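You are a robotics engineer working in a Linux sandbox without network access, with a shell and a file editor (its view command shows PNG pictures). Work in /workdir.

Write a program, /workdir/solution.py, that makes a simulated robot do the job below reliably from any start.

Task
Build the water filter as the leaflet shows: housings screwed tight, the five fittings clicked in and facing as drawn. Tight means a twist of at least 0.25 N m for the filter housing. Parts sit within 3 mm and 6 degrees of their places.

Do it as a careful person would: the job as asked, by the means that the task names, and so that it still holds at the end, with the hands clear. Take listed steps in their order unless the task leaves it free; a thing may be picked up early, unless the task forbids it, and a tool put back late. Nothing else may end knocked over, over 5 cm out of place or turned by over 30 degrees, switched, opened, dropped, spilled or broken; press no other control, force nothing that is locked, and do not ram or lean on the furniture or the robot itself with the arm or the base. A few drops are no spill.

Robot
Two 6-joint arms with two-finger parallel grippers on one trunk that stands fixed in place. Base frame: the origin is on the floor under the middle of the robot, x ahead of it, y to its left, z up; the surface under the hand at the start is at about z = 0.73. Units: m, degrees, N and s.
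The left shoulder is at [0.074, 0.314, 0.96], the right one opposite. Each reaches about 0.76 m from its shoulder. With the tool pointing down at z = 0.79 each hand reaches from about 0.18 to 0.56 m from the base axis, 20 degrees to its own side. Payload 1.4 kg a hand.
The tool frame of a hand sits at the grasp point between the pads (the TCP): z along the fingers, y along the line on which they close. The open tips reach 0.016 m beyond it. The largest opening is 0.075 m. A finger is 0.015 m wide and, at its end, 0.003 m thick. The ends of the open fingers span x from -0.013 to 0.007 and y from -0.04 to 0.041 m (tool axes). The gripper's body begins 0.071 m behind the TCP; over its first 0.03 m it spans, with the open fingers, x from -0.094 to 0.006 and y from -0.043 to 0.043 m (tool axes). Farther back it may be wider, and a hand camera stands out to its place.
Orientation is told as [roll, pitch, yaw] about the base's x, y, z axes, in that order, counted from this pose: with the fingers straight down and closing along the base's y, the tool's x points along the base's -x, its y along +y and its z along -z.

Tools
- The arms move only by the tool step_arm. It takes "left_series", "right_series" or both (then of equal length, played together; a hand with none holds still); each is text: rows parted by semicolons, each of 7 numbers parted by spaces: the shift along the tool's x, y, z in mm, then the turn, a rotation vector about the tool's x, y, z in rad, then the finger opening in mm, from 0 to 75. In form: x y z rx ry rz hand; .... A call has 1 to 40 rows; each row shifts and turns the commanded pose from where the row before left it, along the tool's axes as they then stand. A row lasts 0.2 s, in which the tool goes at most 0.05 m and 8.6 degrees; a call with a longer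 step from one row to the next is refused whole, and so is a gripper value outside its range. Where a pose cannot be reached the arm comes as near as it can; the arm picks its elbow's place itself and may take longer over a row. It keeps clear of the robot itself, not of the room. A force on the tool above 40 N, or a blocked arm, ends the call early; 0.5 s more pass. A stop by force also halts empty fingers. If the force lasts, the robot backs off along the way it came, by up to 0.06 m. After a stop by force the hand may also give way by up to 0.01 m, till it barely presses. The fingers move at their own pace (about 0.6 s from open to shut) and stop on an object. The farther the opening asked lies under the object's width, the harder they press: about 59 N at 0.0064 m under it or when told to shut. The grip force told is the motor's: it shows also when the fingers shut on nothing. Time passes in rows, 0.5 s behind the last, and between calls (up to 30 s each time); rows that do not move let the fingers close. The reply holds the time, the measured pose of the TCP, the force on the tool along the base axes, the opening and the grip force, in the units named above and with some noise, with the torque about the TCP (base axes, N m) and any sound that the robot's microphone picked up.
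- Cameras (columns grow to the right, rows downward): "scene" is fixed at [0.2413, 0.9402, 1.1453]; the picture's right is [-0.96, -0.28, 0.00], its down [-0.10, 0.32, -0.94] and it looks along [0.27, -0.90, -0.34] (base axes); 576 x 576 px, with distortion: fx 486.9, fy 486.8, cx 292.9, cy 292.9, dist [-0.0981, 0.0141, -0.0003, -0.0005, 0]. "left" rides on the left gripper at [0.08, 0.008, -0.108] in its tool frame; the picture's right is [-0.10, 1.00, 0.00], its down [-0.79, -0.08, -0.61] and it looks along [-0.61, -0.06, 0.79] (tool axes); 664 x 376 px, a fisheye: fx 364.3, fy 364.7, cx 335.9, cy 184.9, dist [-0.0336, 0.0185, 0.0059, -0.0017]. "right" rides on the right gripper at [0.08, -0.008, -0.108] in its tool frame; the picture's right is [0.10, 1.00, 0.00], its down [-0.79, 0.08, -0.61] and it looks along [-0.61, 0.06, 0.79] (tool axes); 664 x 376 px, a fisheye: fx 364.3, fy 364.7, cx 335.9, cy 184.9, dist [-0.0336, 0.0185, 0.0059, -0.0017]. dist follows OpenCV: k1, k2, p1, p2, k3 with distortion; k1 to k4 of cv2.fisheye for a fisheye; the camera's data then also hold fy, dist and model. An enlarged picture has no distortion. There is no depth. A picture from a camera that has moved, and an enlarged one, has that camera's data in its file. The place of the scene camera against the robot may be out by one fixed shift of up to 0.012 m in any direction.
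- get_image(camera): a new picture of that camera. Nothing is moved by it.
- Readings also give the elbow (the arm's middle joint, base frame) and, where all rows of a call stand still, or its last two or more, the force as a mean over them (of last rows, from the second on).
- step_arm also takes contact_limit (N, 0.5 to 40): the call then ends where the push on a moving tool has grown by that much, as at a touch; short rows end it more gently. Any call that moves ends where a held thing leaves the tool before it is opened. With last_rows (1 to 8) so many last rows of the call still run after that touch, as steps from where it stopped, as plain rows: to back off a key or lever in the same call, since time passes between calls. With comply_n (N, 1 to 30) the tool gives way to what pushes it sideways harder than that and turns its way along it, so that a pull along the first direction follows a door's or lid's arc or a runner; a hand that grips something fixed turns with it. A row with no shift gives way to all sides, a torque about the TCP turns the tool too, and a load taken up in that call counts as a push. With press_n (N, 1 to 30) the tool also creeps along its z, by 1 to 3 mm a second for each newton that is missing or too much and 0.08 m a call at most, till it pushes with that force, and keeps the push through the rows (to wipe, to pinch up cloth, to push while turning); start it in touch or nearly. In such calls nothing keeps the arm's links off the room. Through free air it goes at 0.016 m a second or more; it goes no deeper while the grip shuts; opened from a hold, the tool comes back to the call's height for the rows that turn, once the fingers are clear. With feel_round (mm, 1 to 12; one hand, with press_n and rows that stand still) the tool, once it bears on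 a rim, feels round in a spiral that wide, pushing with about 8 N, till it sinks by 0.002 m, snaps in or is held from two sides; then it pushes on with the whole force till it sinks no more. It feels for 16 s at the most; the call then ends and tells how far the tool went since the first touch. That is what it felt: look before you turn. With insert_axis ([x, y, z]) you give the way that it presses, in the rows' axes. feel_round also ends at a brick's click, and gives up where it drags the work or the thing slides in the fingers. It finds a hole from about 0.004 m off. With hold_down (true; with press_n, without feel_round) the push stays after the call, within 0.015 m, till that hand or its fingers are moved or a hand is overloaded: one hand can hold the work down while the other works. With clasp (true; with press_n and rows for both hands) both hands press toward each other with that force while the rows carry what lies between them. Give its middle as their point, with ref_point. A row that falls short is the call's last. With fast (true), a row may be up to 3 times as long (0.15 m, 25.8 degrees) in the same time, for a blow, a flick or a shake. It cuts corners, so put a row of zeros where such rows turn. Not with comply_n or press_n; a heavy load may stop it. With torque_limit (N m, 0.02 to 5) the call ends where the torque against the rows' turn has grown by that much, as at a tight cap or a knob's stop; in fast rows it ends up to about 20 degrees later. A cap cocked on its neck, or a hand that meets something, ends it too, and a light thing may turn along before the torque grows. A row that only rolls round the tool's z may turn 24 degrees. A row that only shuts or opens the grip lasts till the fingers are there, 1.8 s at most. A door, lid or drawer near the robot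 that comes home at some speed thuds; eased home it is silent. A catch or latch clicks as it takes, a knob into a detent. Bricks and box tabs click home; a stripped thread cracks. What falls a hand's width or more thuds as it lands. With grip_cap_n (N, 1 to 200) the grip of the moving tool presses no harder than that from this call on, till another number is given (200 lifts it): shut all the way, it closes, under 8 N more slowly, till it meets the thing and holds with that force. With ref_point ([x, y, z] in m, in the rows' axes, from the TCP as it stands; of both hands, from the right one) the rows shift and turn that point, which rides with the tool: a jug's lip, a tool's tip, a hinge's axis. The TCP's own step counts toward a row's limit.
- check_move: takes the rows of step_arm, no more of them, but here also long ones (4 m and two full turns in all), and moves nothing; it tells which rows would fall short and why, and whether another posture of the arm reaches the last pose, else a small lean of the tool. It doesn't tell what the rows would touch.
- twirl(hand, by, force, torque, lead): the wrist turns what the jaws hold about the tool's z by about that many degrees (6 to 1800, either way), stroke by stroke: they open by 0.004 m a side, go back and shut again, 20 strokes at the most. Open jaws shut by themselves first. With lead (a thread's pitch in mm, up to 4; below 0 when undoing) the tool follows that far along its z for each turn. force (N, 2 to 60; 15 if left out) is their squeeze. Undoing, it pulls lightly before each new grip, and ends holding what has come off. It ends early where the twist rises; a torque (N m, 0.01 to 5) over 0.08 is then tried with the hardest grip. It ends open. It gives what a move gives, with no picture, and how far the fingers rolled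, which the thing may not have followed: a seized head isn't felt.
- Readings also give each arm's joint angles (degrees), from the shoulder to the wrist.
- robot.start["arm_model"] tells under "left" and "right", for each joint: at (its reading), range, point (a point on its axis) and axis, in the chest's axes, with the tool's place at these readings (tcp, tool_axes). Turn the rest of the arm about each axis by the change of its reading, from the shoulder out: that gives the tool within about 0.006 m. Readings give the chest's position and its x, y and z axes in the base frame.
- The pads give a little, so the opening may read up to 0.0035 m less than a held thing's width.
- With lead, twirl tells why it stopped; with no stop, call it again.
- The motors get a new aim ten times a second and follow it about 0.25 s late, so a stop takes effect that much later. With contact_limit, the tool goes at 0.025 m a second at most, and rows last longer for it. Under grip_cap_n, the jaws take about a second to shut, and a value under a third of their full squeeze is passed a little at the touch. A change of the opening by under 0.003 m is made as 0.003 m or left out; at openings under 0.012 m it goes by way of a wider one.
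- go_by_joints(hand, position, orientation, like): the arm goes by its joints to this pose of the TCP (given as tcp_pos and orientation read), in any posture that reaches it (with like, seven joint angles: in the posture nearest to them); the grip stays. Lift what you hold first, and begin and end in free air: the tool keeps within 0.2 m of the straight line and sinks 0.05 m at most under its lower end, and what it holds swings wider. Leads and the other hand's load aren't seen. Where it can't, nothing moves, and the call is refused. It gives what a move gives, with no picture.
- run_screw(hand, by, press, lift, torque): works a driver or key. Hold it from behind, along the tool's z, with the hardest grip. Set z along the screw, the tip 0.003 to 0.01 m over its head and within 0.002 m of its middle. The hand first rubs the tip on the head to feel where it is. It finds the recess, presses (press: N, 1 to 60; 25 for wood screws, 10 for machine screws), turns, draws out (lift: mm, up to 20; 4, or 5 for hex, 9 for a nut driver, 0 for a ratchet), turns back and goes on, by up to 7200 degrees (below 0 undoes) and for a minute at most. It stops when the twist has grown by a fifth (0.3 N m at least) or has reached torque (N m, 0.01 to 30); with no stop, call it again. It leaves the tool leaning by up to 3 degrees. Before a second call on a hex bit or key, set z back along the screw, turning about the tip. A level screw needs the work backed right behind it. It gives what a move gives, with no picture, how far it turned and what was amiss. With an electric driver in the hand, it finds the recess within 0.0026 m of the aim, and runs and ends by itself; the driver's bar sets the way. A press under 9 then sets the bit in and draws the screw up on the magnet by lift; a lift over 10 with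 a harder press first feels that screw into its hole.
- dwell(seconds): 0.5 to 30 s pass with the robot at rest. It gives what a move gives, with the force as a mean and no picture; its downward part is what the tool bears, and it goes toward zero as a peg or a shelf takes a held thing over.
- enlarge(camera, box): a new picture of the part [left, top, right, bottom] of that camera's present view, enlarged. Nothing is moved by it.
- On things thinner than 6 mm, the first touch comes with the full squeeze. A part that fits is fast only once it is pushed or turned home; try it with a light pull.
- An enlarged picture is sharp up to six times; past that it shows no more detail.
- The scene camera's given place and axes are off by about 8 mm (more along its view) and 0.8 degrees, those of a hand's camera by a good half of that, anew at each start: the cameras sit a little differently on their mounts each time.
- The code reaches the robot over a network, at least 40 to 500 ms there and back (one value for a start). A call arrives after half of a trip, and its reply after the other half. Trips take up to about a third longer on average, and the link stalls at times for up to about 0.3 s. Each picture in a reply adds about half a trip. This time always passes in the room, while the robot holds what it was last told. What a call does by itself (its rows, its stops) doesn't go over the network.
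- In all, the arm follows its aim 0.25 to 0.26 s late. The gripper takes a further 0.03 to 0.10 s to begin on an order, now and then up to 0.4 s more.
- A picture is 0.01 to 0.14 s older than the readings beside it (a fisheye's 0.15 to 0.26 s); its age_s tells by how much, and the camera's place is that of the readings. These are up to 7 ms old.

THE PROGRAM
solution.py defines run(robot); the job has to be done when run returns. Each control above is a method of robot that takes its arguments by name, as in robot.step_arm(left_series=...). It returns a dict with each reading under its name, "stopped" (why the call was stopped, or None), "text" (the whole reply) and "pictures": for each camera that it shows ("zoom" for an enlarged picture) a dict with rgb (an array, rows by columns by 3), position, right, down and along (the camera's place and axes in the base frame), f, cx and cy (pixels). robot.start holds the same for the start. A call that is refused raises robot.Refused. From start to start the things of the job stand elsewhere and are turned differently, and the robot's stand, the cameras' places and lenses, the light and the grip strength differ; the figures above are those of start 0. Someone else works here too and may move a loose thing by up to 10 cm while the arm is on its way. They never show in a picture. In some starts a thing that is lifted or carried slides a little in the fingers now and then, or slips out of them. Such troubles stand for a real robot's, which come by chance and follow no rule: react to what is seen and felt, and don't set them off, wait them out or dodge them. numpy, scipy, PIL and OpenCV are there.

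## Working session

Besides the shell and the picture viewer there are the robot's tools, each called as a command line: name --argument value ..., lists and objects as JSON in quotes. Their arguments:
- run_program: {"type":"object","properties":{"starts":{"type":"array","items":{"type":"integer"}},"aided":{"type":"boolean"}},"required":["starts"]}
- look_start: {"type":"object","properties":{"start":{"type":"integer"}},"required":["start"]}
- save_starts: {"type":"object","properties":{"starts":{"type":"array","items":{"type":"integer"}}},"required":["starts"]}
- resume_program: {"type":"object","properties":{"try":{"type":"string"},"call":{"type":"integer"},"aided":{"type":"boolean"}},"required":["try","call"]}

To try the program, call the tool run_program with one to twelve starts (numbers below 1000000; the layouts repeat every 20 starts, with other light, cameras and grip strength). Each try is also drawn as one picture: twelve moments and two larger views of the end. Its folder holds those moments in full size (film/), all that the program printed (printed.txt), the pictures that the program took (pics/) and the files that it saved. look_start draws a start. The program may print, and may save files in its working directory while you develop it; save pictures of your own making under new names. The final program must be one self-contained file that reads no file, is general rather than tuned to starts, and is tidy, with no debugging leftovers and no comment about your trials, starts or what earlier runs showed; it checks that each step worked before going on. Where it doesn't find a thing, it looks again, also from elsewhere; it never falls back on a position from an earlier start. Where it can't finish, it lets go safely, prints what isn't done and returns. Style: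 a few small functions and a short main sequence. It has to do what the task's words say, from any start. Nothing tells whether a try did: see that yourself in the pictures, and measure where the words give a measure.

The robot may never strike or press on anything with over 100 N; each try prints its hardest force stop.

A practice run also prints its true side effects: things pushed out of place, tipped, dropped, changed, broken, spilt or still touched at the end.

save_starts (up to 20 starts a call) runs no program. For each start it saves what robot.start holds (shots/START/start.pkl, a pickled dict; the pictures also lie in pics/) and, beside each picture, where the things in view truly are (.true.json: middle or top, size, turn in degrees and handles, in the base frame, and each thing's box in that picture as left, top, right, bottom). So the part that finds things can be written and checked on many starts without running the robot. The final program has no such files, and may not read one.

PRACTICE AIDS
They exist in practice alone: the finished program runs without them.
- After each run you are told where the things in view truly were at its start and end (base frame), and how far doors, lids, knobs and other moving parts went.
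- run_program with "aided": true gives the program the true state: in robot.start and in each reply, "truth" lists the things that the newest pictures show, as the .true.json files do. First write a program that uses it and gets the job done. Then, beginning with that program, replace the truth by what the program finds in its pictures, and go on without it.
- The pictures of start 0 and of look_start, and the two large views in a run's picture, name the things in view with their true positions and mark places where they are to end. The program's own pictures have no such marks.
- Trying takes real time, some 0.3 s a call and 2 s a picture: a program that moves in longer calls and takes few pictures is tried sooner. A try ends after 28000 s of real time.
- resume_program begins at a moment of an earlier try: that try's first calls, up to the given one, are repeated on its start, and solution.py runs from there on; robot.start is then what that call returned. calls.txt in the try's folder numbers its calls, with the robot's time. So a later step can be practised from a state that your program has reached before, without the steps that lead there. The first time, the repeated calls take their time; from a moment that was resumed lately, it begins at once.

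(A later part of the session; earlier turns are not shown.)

```bash
cd /workdir && wc -l src/s*.py && cat dev/mk.sh dev/sum.sh dev/o.sh
```

```text
  338 src/s1.py
  275 src/s2.py
  131 src/s3.py
  183 src/s4.py
  107 src/s5.py
  173 src/s6.py
  274 src/s7.py
 1481 total
#!/bin/bash
cd /workdir; cat src/s[1-9].py dev/hooks.py dev/common.py dev/trace.py "$@" > solution.py; OMP_NUM_THREADS=1 python3 -c "import solution"
#!/bin/bash
# per step: observations before entering / rubs, snap force, true yaw at leave
for d in /workdir/runs/$1*; do echo ${d##*/} $(awk '/^STEP (start|fit_)/{if(s&&(e>1||r>3))printf "%s:%d/%d ",s,e,r; s=$2;sub(/.*_/,"",s);e=0;r=0} / enter /{e++} /rub/{r++} /push.*snap/{printf "F%d ",-$3} END{if(e>1||r>3)printf "%s:%d/%d",s,e,r}' $d/out.txt) $(tail -1 $d/out.txt); grep -E '^(Trying|Given|GAVE|FINAL|VIEW|Traceback)|Error|stopped' $d/out.txt | cut -c1-${2:-130}; done
#!/bin/bash
d=${1:-$(ls -d /workdir/runs/* | tail -1)}; echo $d
grep -v '^[ ^~]*$' $d/out.txt | cut -c1-${2:-200} | sed 's/-0\.0\b/0/g; s/\b0\.0\b/0/g; s/\.0\//\//g'
```

```bash
cd /workdir && cat src/s1*.py src/s2*.py
```

```text
"""Build the water filter of the leaflet. Lengths are in mm, angles in degrees, forces in N.

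The arms' readings are some millimetres and degrees out, so each hand finds its true place by laying a model of
the filter's base onto its camera's pictures. Parts are found, and measured in the grip, in the same way.
"""
import itertools
from contextlib import suppress
from dataclasses import dataclass, replace
from functools import lru_cache

import cv2
import numpy as np
from scipy.linalg import block_diag
from scipy.spatial import ConvexHull
from scipy.spatial.transform import Rotation


class Trouble(Exception):
    """A step did not work."""


# ---------------------------------------------------------------- poses


def frame(position=(0, 0, 0), turn=(0, 0, 0)):
    """A 4x4 pose from a position and a rotation vector."""
    pose = np.eye(4)
    pose[:3, :3] = cv2.Rodrigues(np.radians(np.asarray(turn, float)))[0]
    pose[:3, 3] = position
    return pose


def carry(pose, points):
    return np.asarray(points, float) @ pose[:3, :3].T + pose[:3, 3]


def inverse(pose):
    return np.linalg.inv(pose)


def nudged(pose, step):
    """The pose shifted by step[:3] and turned about its own origin by step[3:], in outer axes."""
    moved = frame(turn=step[3:]) @ pose
    moved[:3, 3] = pose[:3, 3] + step[:3]
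    return moved


def raised(pose, height):
    return frame((0, 0, height)) @ pose


def turned_by(pose, angle):
    return pose @ frame(turn=(0, 0, angle))


def yaw_of(pose):
    return np.degrees(np.arctan2(-pose[0, 1], pose[1, 1]))


def upright(pose):
    return frame(pose[:3, 3], (0, 0, yaw_of(pose)))


def between(start, end):
    """The step for which nudged(start, step) is end."""
    turn = Rotation.from_matrix(end[:3, :3] @ start[:3, :3].T).as_rotvec(degrees=True)
    return np.r_[end[:3, 3] - start[:3, 3], turn]


def slopes_of(poses_of, x, step=0.01):
    """How each of the poses that poses_of(x) gives moves with each entry of x."""
    moved = np.array([poses_of(x + step * unit) for unit in np.eye(len(x))])
    change = (moved - poses_of(x)) / step
    spin = np.degrees(change[..., :3, :3] @ moved[..., :3, :3].swapaxes(-1, -2))
    return np.concatenate([change[..., :3, 3], spin[..., (2, 0, 1), (1, 2, 0)]], axis=-1).transpose(1, 2, 0)


def along(poses, pace):
    """Poses on straight lines through these, at most pace mm and a fifth as many degrees apart."""
    for start, goal in zip(poses, poses[1:]):
        step = between(start, goal)
        count = int(np.ceil(max(np.linalg.norm(step[:3]), 5 * np.linalg.norm(step[3:])) / pace))
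        for k in range(1, count + 1):
            yield nudged(start, step * k / count)


# ---------------------------------------------------------------- shapes


class Shape:
    """The edges that a thing shows, and the convex solids with which it hides and meets others."""

    def __init__(self):
        self.edges = np.zeros((0, 6))
        self.skin = np.zeros((0, 3))
        self.flanks, self.solids = [], []

    def line(self, a, b, spacing=4):
        a, b = np.array(a, float), np.array(b, float)
        length = np.linalg.norm(b - a)
        count = max(1, int(length / spacing))
        points = a + np.outer((np.arange(count) + 0.5) / count, b - a)
        self.edges = np.vstack([self.edges, np.hstack([points, np.tile((b - a) / length, (count, 1))])])
        return self

    def loop(self, corners, spacing=4):
        for a, b in zip(corners, np.roll(corners, 1, axis=0)):
            self.line(a, b, spacing)
        return self

    def circle(self, radius, z, at=np.eye(4)):
        angle = np.linspace(0, 2 * np.pi, int(np.clip(2 * radius, 16, 48)), endpoint=False)
        c, s, zero = np.cos(angle), np.sin(angle), 0 * angle
        points = carry(at, np.c_[radius * c, radius * s, zero + z])
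        self.edges = np.vstack([self.edges, np.hstack([points, np.c_[-s, c, zero] @ at[:3, :3].T])])
        return self

    def lump(self, corners):
        """A solid round these corners, without edges to look for."""
        planes = np.unique(ConvexHull(corners).equations.round(6), axis=0) * (1, 1, 1, -1)
        self.solids.append((planes, None))
        spans = [np.linspace(low, high, 2 + int((high - low) / 9)) for low, high in zip(corners.min(0), corners.max(0))]
        points = np.stack(np.meshgrid(*spans), axis=-1).reshape(-1, 3)
        depth = (planes[:, 3] - points @ planes[:, :3].T).min(1)
        self.skin = np.vstack([self.skin, corners, points[np.abs(depth) < 3]])
        return self

    def box(self, low, high, spacing=4):
        (x0, y0, z0), (x1, y1, z1) = low, high
        plan = [(x0, y0), (x1, y0), (x1, y1), (x0, y1)]
        for z in (z0, z1):
            self.loop([(x, y, z) for x, y in plan], spacing)
        for x, y in plan:
            self.line((x, y, z0), (x, y, z1), spacing)
        return self.lump(corners_of(low, high))

    def turned(self, profile, bore=0, at=np.eye(4), rims=True):
        """A solid of revolution from its (radius, z) outline, bottom to top."""
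        for radius, z in profile * rims:
            self.circle(radius, z, at)
        for (r0, z0), (r1, z1) in zip(profile, profile[1:]):
            if z1 > z0:
                self.flanks.append((r0, z0, r1, z1, at))
                hollow = cone_planes(bore + 1, z0 - 9, bore + 1, z1 + 9, at) if bore else None
                self.solids.append((cone_planes(r0, z0, r1, z1, at), hollow))
                for radius, z in np.linspace((r0, z0), (r1, z1), 2 + int((z1 - z0) / 8)):
                    self.skin = np.vstack([self.skin, Shape().circle(radius, z, at).edges[::2, :3]])
        if bore:
            self.circle(bore, profile[0][1], at).circle(bore, profile[-1][1], at)
        return self

    def outline(self, eye):
        """Edge points with their directions, the flanks' included, as seen from eye."""
        found = [self.edges]
        for r0, z0, r1, z1, at in self.flanks:
            x, y, z = carry(inverse(at), eye)
            cosine = (r0 + (r1 - r0) * (z - z0) / (z1 - z0)) / max(np.hypot(x, y), 1e-6)
            if abs(cosine) < 1 and z1 - z0 > 3:
                for angle in np.arctan2(y, x) + np.arccos(cosine) * np.array([1, -1]):
                    out = np.array([np.cos(angle), np.sin(angle), 0])
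                    ends = carry(at, [out * r0 + (0, 0, z0), out * r1 + (0, 0, z1)])
                    found.append(Shape().line(*ends, spacing=3).edges)
        return np.vstack(found)

    def hides(self, points, eye, margin=-0.4):
        """Which points lie behind this shape, grown by margin."""
        hidden = np.zeros(len(points), bool)
        for planes, hollow in self.solids:
            enter, leave = crossing(planes, points, eye, margin)
            enter, leave = np.maximum(enter, 0), np.minimum(leave, 1)
            struck = enter < leave
            if hollow is not None:
                start, end = crossing(hollow, points, eye, -margin - 1)
                struck &= (start > enter) | (end < leave)
            hidden |= struck
        return hidden

    def distances(self, points):
        """Roughly how far each point lies outside this shape."""
        return np.min([(points @ planes[:, :3].T - planes[:, 3]).max(1) for planes, _ in self.solids], axis=0)


def corners_of(low, high):
    return np.array(list(itertools.product(*zip(low, high))), float)


def cone_planes(r0, z0, r1, z1, at):
    angle = np.linspace(0, 2 * np.pi, 24, endpoint=False)
    slope = (r1 - r0) / (z1 - z0)
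    sides = np.c_[np.cos(angle), np.sin(angle), np.full(24, -slope), np.full(24, r0 - slope * z0)]
    planes = np.vstack([sides / np.hypot(1, slope), [0, 0, 1, z1], [0, 0, -1, -z0]])
    normals = planes[:, :3] @ at[:3, :3].T
    return np.c_[normals, planes[:, 3] + normals @ at[:3, 3]]


def crossing(planes, points, eye, margin):
    """Where the rays from the points to the eye enter and leave a convex solid (0 to 1)."""
    room = planes[:, 3] + margin - points @ planes[:, :3].T
    rate = (eye - points) @ planes[:, :3].T
    share = room / np.where(np.abs(rate) < 1e-9, 1e-9, rate)
    return np.where(rate < 0, share, -np.inf).max(1), np.where(rate >= 0, share, np.inf).min(1)


# ---------------------------------------------------------------- pictures

GAMMA = 1.8


class Picture:
    def __init__(self, data, pose):
        self.data, self.pose, self.blockers = data, pose, []
        self.rgb = cv2.GaussianBlur(np.asarray(data["rgb"], np.float32), (0, 0), 0.7)
        self.edge_maps = lru_cache(lambda blur: edge_maps(self.rgb, blur))

    def project(self, points):
        """Pixels of points that are given in the camera's own frame."""
        data = self.data
        side = np.maximum(np.hypot(points[..., 0], points[..., 1]), 1e-9)
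        if data.get("model") == "fisheye":
            angle = np.arctan2(side, points[..., 2])
            out = angle * np.polyval(np.r_[data["dist"][::-1], 1], np.minimum(angle, 1.3) ** 2)
        else:
            out = side / np.maximum(points[..., 2], 1e-3)
        focus = data["f"], data.get("fy", data["f"])
        return points[..., :2] * (out / side)[..., None] * focus + (data["cx"], data["cy"])

    def within(self, pixels, border=3):
        return np.all((pixels > border) & (pixels < np.array(self.rgb.shape[1::-1]) - 1 - border), axis=-1)

    def sample(self, pixels):
        flat = pixels.reshape(len(pixels), -1, 2).astype(np.float32)
        values = cv2.remap(self.rgb, flat[..., 0], flat[..., 1], cv2.INTER_LINEAR, borderMode=cv2.BORDER_REPLICATE)
        return values.reshape(pixels.shape[:-1] + (3,))

    def colours(self, points):
        """The picture's colours at these places, and whether it shows them."""
        pixels = self.project(carry(inverse(self.pose), points))
        shown = self.within(pixels)
        for other, place, margin in self.blockers:
            shown &= ~other.hides(carry(inverse(place), points), carry(inverse(place), self.pose[:3, 3]), margin)
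        return self.sample(pixels), shown

    def visible(self, shape, pose, blockers=()):
        """The edges that the shape shows at this pose, in its own frame; blockers are (shape, pose, margin)."""
        eye = self.pose[:3, 3]
        edges = shape.outline(carry(inverse(pose), eye))
        edges = edges[self.within(self.project(carry(inverse(self.pose) @ pose, edges[:, :3])))]
        for other, place, margin in [(shape, pose, -0.4), *blockers]:
            into = inverse(place)
            edges = edges[~other.hides(carry(into @ pose, edges[:, :3]), carry(into, eye), margin)]
        return edges


def pixels_and_normals(picture, edges, pose):
    pixels = picture.project(carry(pose, edges[:, :3]))
    along = picture.project(carry(pose, edges[:, :3] + 0.1 * edges[:, 3:])) - pixels
    along /= np.maximum(np.linalg.norm(along, axis=1, keepdims=True), 1e-9)
    return pixels, along[:, ::-1] * (-1, 1)


def nearest_edges(picture, pixels, normals, reach):
    """For each pixel, how far along its normal the picture has an edge, and how clear that is (0 to 1)."""
    offsets = np.arange(-reach - 1.5, reach + 1.6, 0.5)
    line = pixels[:, None] + offsets[:, None] * normals[:, None]
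    aside = 1.2 * normals[:, None, ::-1] * (1, -1)
    light = sum(picture.sample(line + k * aside) for k in (-1, 0, 1)) / 3
    light = 255 * (light / 255) ** GAMMA
    steep = np.linalg.norm((light[:, 2:] - light[:, :-2]) / (light.mean(1, keepdims=True) + 25), axis=2)
    before, middle, after = steep[:, :-2], steep[:, 1:-1], steep[:, 2:]
    clear = middle ** 2 / (middle ** 2 + 0.05 ** 2)
    merit = (middle >= before) * (middle >= after) * clear * middle ** 0.3 * np.exp(-(offsets[2:-2] / reach) ** 2)
    pick = np.arange(len(pixels)), merit.argmax(1)
    fine = (after[pick] - before[pick]) / np.maximum(2 * middle[pick] - before[pick] - after[pick], 1e-6)
    return offsets[2:-2][pick[1]] + 0.25 * np.clip(fine, -1, 1), clear[pick] * (merit[pick] > 0)


def fit(sights, poses_of, doubt, start=None, reaches=(8, 6, 4, 3, 2, 2, 2)):
    """Lay edges onto pictures. Each sight is (picture, edges); poses_of(x) gives their poses in the cameras'
    frames for the unknowns x, which are expected round zero with the covariance doubt.
    Returns x, its covariance and, for each sight, how much of its edges was met and of how much."""
    belief = np.linalg.inv(doubt)
    x = np.zeros(len(doubt)) if start is None else start
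    couplings = slopes_of(poses_of, x)
    for reach in reaches:
        normal, right, met = belief.copy(), -belief @ x, []
        for (picture, edges), pose, coupling in zip(sights, poses_of(x), couplings):
            if not len(edges):
                met.append((0, 0))
                continue
            pixels, normals = pixels_and_normals(picture, edges, pose)
            moved = [picture.project(carry(nudged(pose, step), edges[:, :3])) for step in 0.01 * np.eye(6)]
            slopes = ((moved - pixels) * normals).sum(2).T / 0.01 @ coupling
            miss, clear = nearest_edges(picture, pixels, normals, reach)
            weight = clear * picture.within(pixels) / (1 + (2.5 * miss / reach) ** 2)
            normal += slopes.T @ (slopes * weight[:, None])
            right += slopes.T @ (weight * miss)
            worth = 1 - 0.7 * np.abs(edges[:, 5])
            met.append((worth @ ((clear > 0.3) & (np.abs(miss) < 1.2)), worth.sum()))
        x = x + np.linalg.solve(normal, right)
    return x, np.linalg.inv(normal), np.array(met)


def share_of(met):
    """The share of edges that were met; a few alone do not count for much."""
    return met[:, 0].sum() / max(20, met[:, 1].sum())


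def edge_maps(rgb, blur):
    """Edge strength for each of eight normal directions."""
    dx, dy = (cv2.Sobel(np.log(rgb + 25), cv2.CV_32F, i, 1 - i) / 8 for i in (1, 0))
    total = (dx ** 2 + dy ** 2).sum(2)
    maps = []
    for angle in np.arange(8) * np.pi / 8:
        power = ((dx * np.cos(angle) + dy * np.sin(angle)) ** 2).sum(2)
        strength = ((power / (total + 1e-9)) ** 4 * total / (total + 0.05 ** 2)).astype(np.float32)
        maps.append(cv2.GaussianBlur(strength, (0, 0), blur) - cv2.GaussianBlur(strength, (0, 0), 4 * blur))
    return np.array(maps)


def edge_scores(picture, edges, poses, blur=2):
    """How well the edges lie on the picture's for each of many poses in the camera's frame."""
    maps, scores = picture.edge_maps(blur), []
    for batch in np.array_split(poses, 1 + len(poses) * len(edges) // 200000):
        points = edges[:, :3] @ batch[:, :3, :3].transpose(0, 2, 1) + batch[:, None, :3, 3]
        pixels = picture.project(points)
        along = picture.project(points + edges[:, 3:] @ batch[:, :3, :3].transpose(0, 2, 1)) - pixels
        way = np.round(np.arctan2(along[..., 0], -along[..., 1]) * 8 / np.pi).astype(int) % 8
        inside = picture.within(pixels)
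        column, row = np.moveaxis(np.round(pixels * inside[..., None]).astype(int), -1, 0)
        scores.append((maps[way, row, column] * inside).mean(1))
    return np.concatenate(scores)


def grid(*ranges):
    """All combinations of steps, each range given as (extent to either side, spacing)."""
    return np.array(list(itertools.product(*(np.arange(-(e // s), e // s + 1) * s for e, s in ranges))), float)


# ---------------------------------------------------------------- the robot's build

CHEST = frame((0, 0, 960))
DOWNWARD = frame(turn=(0, 180, 0))
LINKS = [((20, 0, 0), (0, 1, 0)), ((0, 0, 264), (0, 1, 0)), ((-60, 0, 245), (0, 1, 0))]
JOINT_LOW, JOINT_HIGH = np.array([-148, -88, 30, -88, 2, -118]), np.array([173, 118, 175, 88, 178, 118])
CAMERA_MOUNT = {"left": frame((80, 7.8, -107), (-28.42, -31.37, 91.75)),
                "right": frame((79.9, -7.8, -107.7), (-30.57, -27.72, 81.1))}
FINGER_BACK = [(5.9, 3.14, 12.4), (6.0, 5.06, 1.4), (6.0, 7.37, -11.6), (6.8, 13.94, -29.6), (6.8, 21.5, -47.6)]
FINGER_FRONT = [(-12.7, 0.77, 10.4), (-22.1, 0.77, -1.6), (-29.6, 0.77, -13.6), (-37.1, 0.77, -25.6)]
FINGERTIP = np.array([3.8, 0, 18.2])
OPEN = 75


def hand_pose(position, lean=0, heading=0, roll=0):
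    """A tool pose with the fingers leaning from straight down toward the heading."""
    return frame(position, (0, 0, heading)) @ frame(turn=(roll, 0, 0)) @ frame(turn=(0, -lean, 0)) @ DOWNWARD


@lru_cache
def gripper(width):
    """The hand's shape in its tool frame, with the edges of the fingers that its own camera sees."""
    shape = Shape().lump(corners_of((-94, -43, -200), (6, 43, -62)))
    for side in (1, -1):
        def placed(points):
            return (np.array(points) + (0, width / 2, 0)) * (1, side, 1)
        for curve in (FINGER_BACK, FINGER_FRONT)[:1 + (width > 30)]:
            for a, b in zip(placed(curve), placed(curve)[1:]):
                shape.line(a, b, 2.5)
        shape.line(*placed([(3.8, 0.5, 18.2), (3.8, 2, 18.2)]), 0.5)
        knuckle = [(6, 0, -12), (-29, 0, -12), (6, 7.5, -12), (-29, 5, -12)]
        shape.lump(placed(knuckle + [(6, 0, 16), (-9, 0, 16), (6, 3, 16), (-9, 3, 16)]))
        shape.lump(placed(knuckle + [(6, 0, -66), (-66, 0, -66), (6, 28, -66), (-66, 20, -66)]))
    return shape


CAMERA_CORNERS = corners_of((68, -24, -134), (102, 24, -100))
CAMERA_BODY = Shape().lump(np.vstack([CAMERA_CORNERS, corners_of((0, -15, -190), (6, 15, -130))]))
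HAND_SKIN = np.vstack([gripper(OPEN).skin, CAMERA_BODY.skin])


def chain(joints, side):
    """The TCP's pose in the chest's frame at six joint angles, with each joint's axis and a point on it."""
    links = [((60, 300 * side, 0), (0, 0, -side)), *LINKS, ((0, 0, 73.5), (-side, 0, 0)), ((0, 0, 0), (0, 0, -side))]
    pose, axes, points = np.eye(4), [], []
    for (offset, axis), angle in zip(links, joints - np.array([0, 0, 0, 0, 90, 0])):
        pose = pose @ frame(offset, np.multiply(axis, angle))
        axes.append(pose[:3, :3] @ axis)
        points.append(pose[:3, 3])
    return pose @ frame((44.1, 0, 166.8)), np.array(axes), np.array(points)


def solve_joints(pose, side):
    """The joint angles, elbow up, for a TCP pose in the chest's frame; beyond its reach the arm is stretched out."""
    wrist = carry(pose, (-44.1, 0, -166.8)) - (60, 300 * side, 0)
    swing = np.degrees(np.arctan2(wrist[1], wrist[0]))
    into = frame(turn=(0, 0, -swing))
    pitch, bend, spin = Rotation.from_matrix((into @ pose)[:3, :3]).as_euler("YXZ", degrees=True)
    out, _, up = carry(into, wrist) - (20, 0, 0) - carry(frame(turn=(0, pitch, 0)), (0, 0, 73.5))
    upper, fore = 264, np.hypot(60, 245)
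    span = np.clip(np.hypot(out, up), upper - fore + 0.01, upper + fore - 0.01)
    shoulder = np.degrees(np.arctan2(out, up) - np.arccos((upper ** 2 + span ** 2 - fore ** 2) / (2 * upper * span)))
    elbow = np.degrees(np.arccos((span ** 2 - upper ** 2 - fore ** 2) / (2 * upper * fore)) + np.arctan2(60, 245))
    flex = (pitch - shoulder - elbow + 180) % 360 - 180
    return np.array([-side * swing, shoulder, elbow, flex, 90 - side * bend, -side * spin])


def weight_levers(joints, side):
    """How hard the hand's weight pulls each joint round, as a share of its pull on a lever of 300 mm."""
    pose, axes, points = chain(joints, side)
    return (np.cross(carry(pose, (-44, 0, -110)) - points, (0, 0, -1)) * axes).sum(1) / 300


# ---------------------------------------------------------------- one arm

# What is unknown of an arm: where it stands against the filter's base (6), its joints' zeros (6), their sag (6)
# and a local rest (6). Until the base is found, it is thought of as in the middle of the robot's reach.
ERROR_MEAN = np.r_[-520, 0, -775, 0, -0.7, 0, np.zeros(6), 0, 0.1, 0.7, 1.3, 0.2, 0, np.zeros(6)]
ERROR_SPREAD = np.r_[25, 40, 8, 0.4, 0.4, 4, 0.6, 0.6, 0.7, 3.5, 2, 2, 0.01, 0.4, 0.5, 0.6, 0.3, 0.01, np.full(6, 0.13)]
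BACKLASH, GIVE = np.array([0.17, 0, 0, 0.03, 0.04, 0.04]), np.array([0.06, 0.06, 0.06, 0, 0, 0])
FRICTION = np.array([0.42, 0.98, 0.55, 0.55, 0.38, 0.4])
RUN_UP = np.array([0.9, 1, 1, 1, 1.2, 1])
SMALLEST_TURN = np.array([0.04, 0.04, 0.05, 0.07, 0.08, 0.1])
STIFFNESS = np.radians([80, 80, 80, 10, 10, 10])


def leeway(joints):
    """How far the joint nearest to one of its limits is from it."""
    return min(*(joints - JOINT_LOW), *(JOINT_HIGH - joints))


def halted(reply):
    """Why a call ended early or fell short, if it did."""
    return reply.get("stopped") or next((note for key, note in reply.items() if "out of reach" in key), None)


class Stopped(Trouble):
    """A move ended early."""


class Arm:
    """Moves a hand to true poses: it keeps an estimate of the readings' errors and of the joints' friction."""

    def __init__(self, robot, name):
        self.robot, self.name, self.side = robot, name, 1 if name == "left" else -1
        self.mount, self.lens = CAMERA_MOUNT[name], robot.start["pictures"][name]
        self.errors, self.doubt = ERROR_MEAN.copy(), np.diag(ERROR_SPREAD ** 2)
        self.bias, self.friction = np.zeros(6), FRICTION
        self.joints = self.aim = np.delete(robot.start[f"{name}_joint angles"], 2)
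        self.command, self.opening = chain(self.aim, self.side)[0], OPEN
        self.adrift, self.placed = True, False
        self.read(robot.start)

    def read(self, reply):
        told = frame(np.multiply(reply[f"{self.name}_tcp_pos"], 1000))
        told[:3, :3] = Rotation.from_euler("xyz", reply[f"{self.name}_orientation"], degrees=True).as_matrix()
        motors = solve_joints(inverse(CHEST) @ told @ DOWNWARD, self.side)
        if halted(reply):
            self.aim, self.command, self.adrift = motors, chain(motors, self.side)[0], True
        self.lead = self.aim - self.bias - motors
        self.joints = motors - GIVE * self.lead - BACKLASH * np.tanh(self.lead / 0.2)
        self.width, self.reply = 1000 * reply[f"{self.name}_width"], reply

    def forget(self, angle):
        """The local part of the errors fades as the joints turn."""
        keep = np.r_[np.ones(18), np.full(6, np.exp(-0.15 - angle / 25))]
        self.errors = self.errors * keep
        self.doubt = self.doubt * np.outer(keep, keep) + np.diag((1 - keep ** 2) * ERROR_SPREAD ** 2)

    def pose_with(self, errors):
        stand, zeros, sag, rest = errors.reshape(4, 6)
        true = self.joints + zeros + rest + sag * weight_levers(self.joints, self.side)
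        return nudged(CHEST, stand) @ chain(true, self.side)[0]

    @property
    def pose(self):
        return self.pose_with(self.errors)

    def own(self, pose):
        """A pose that is given in the robot's own frame."""
        return nudged(CHEST, self.errors[:6]) @ inverse(CHEST) @ pose

    def joints_for(self, goal):
        stand, zeros, sag, rest = self.errors.reshape(4, 6)
        joints = plain = solve_joints(inverse(nudged(CHEST, stand)) @ goal, self.side) - zeros - rest
        for _ in range(2):
            joints = plain - sag * weight_levers(joints, self.side)
        return joints

    def path(self, poses, pace):
        return [self.joints_for(pose) for pose in along(poses, pace)]

    def drive(self, aims, rest=2, **options):
        """Send the motors through these joint aims, a row for each, and then let them rest."""
        rows = []
        for aim in aims:
            for pose in along([self.command, chain(aim, self.side)[0]], 40):
                row = between(np.eye(4), inverse(self.command) @ pose)
                shift, turn = row[:3].round(1), np.radians(row[3:]).round(4)
                rows.append(" ".join(f"{value:.4f}" for value in (*shift, *turn, self.opening)))
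                self.command = self.command @ frame(shift, np.degrees(turn))
            self.aim = aim
        rows += [f"0 0 0 0 0 0 {self.opening:.1f}"] * rest
        for first in range(0, len(rows), 40):
            reply = self.robot.step_arm(**{f"{self.name}_series": ";".join(rows[first:first + 40])}, **options)
            if halted(reply):
                break
        self.read(reply)
        if halted(reply):
            raise Stopped(f"the {self.name} arm was held up ({halted(reply)})")

    def follow(self, path, free=True):
        """Go through these joint angles, leading each joint by its friction. In free air the lead is learned,
        and the motors are eased at the end so that nothing creeps."""
        last, ways, aims = self.joints, np.zeros(6), []
        self.forget(np.abs(path[-1] - last).max())
        for joints in path:
            moves = np.abs(joints - last) > SMALLEST_TURN
            ways = np.where(moves, np.sign(joints - last), ways)
            aims = aims or [last + self.bias + 0.9 * ways * self.friction]
            last = np.where(moves, joints, last)
            aims.append(last + self.bias + ways * self.friction)
        self.drive(aims + [aims[-1]] * 2 + [last + self.bias] * free, rest=0)
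        if free:
            surprise = np.clip(last - self.joints, -0.8, 0.8) * np.abs(ways)
            self.bias = self.bias + 0.25 * surprise
            self.friction = np.clip(self.friction + 0.06 * ways * surprise, 0.5 * FRICTION, 2 * FRICTION)

    def move(self, *goals, pace=25, free=True):
        self.follow(self.path([self.pose, *goals], pace) or [self.joints], free)

    def lower(self, goal, height=12):
        """Come down onto a pose in free air. Joints stick and jump over small angles, so each is given a run-up."""
        top = raised(goal, height)
        down = [self.joints_for(top), *self.path([top, goal], max(3.1, height / 10))]
        travel = down[-1] - down[0]
        ways = np.where(np.abs(travel) > 0.3, np.sign(travel), 1)
        extra = ways * np.maximum(RUN_UP - ways * travel, 0)
        path = self.path([self.pose, top], 12)[:-1]
        path += [joints - extra * left for joints, left in zip(down, np.linspace(1, 0, len(down)))]
        self.follow(path)

    def settle(self, goal, allowed, height=12):
        """Come down onto a pose again and again, till the hand stops within the allowed distances of it."""
        for attempt in range(10):
            self.lower(goal, 10 if attempt else height)
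            if np.linalg.norm(between(goal, self.pose)[:3] / allowed) < 1 + attempt / 8:
                break

    def strain(self, point, force, torque=(0, 0, 0)):
        """How far the motors' aims must lead for the hand to put this force (N) and torque (N m) on a point."""
        pose, axes, points = chain(self.joints, self.side)
        into = pose @ inverse(self.pose)
        force, torque = into[:3, :3] @ force, into[:3, :3] @ torque
        return ((np.cross(carry(into, point) - points, force) / 1000 + torque) * axes).sum(1) / STIFFNESS

    def rub(self, pose, point, offsets, force):
        """Slide a point that the hand holds through these offsets from a pose, bearing down on it lightly."""
        last, aims = self.joints_for(frame(offsets[0]) @ pose), []
        for offset, step in zip(offsets[1:], np.diff(offsets, axis=0)):
            joints = self.joints_for(frame(offset) @ pose)
            drag = 0.4 * step / np.linalg.norm(step) - (0, 0, 1)
            lead = 0.8 * self.friction * np.clip((joints - last) / SMALLEST_TURN, -1, 1)
            aims.append(joints + self.bias + lead + self.strain(point, force * drag))
            last = joints
        self.drive(aims, rest=0)

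    def push(self, pose, point, force):
        """From a pose in touch, put a force on a point and take it off again. Returns what was heard."""
        start = self.joints_for(pose) + self.bias
        full = start + self.strain(point, force)
        with suppress(Stopped):
            self.drive([*np.linspace(start, full, 6)[1:], full, *np.linspace(full, start, 5)[1:]], rest=0)
        heard = self.reply.get("heard", "")
        self.ease()
        return heard

    def ease(self):
        """Take the strain off the motors where the hand stands."""
        for _ in range(3):
            before = self.joints
            self.drive(np.linspace(self.aim, self.joints + self.bias, 4)[1:], rest=1)
            if np.abs(self.joints - before).max() < 0.3:
                break

    def reset_aim(self):
        """Set the motors' aim afresh, a little higher up in free air: after a stop it is not known exactly."""
        self.aim, self.adrift = self.joints_for(raised(self.pose, 5)), False
        self.command = chain(self.aim, self.side)[0]
        told = CHEST @ self.command @ DOWNWARD
        angles = Rotation.from_matrix(told[:3, :3]).as_euler("xyz", degrees=True)
        self.read(self.robot.go_by_joints(hand=self.name, position=(told[:3, 3] / 1000).tolist(),
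                                          orientation=angles.tolist(), like=np.insert(self.aim, 2, 0).tolist()))
        self.drive([])

    def grip(self, opening, force=200):
        self.opening = opening
        self.drive([], rest=7, grip_cap_n=force)

    def picture(self):
        return Picture(self.robot.get_image(camera=self.name)["pictures"][self.name], self.pose @ self.mount)

    def find_mount(self):
        """Measure how the camera sits on the hand, from the fingers in its picture."""
        picture, hand = self.picture(), gripper(round(self.width, 1))
        edges, steps = picture.visible(hand, self.pose), grid(*[(12, 1.5)] * 3, *[(0, 1)] * 3)

        def seen(step):
            return [inverse(nudged(CAMERA_MOUNT[self.name], step))]
        best = steps[edge_scores(picture, edges, np.array([seen(step)[0] for step in steps]), 3).argmax()]
        step, _, met = fit([(picture, edges)], seen, np.diag([3.3] * 3 + [0.27] * 3) ** 2, best)
        self.mount = inverse(seen(step)[0])
        return share_of(met)
```

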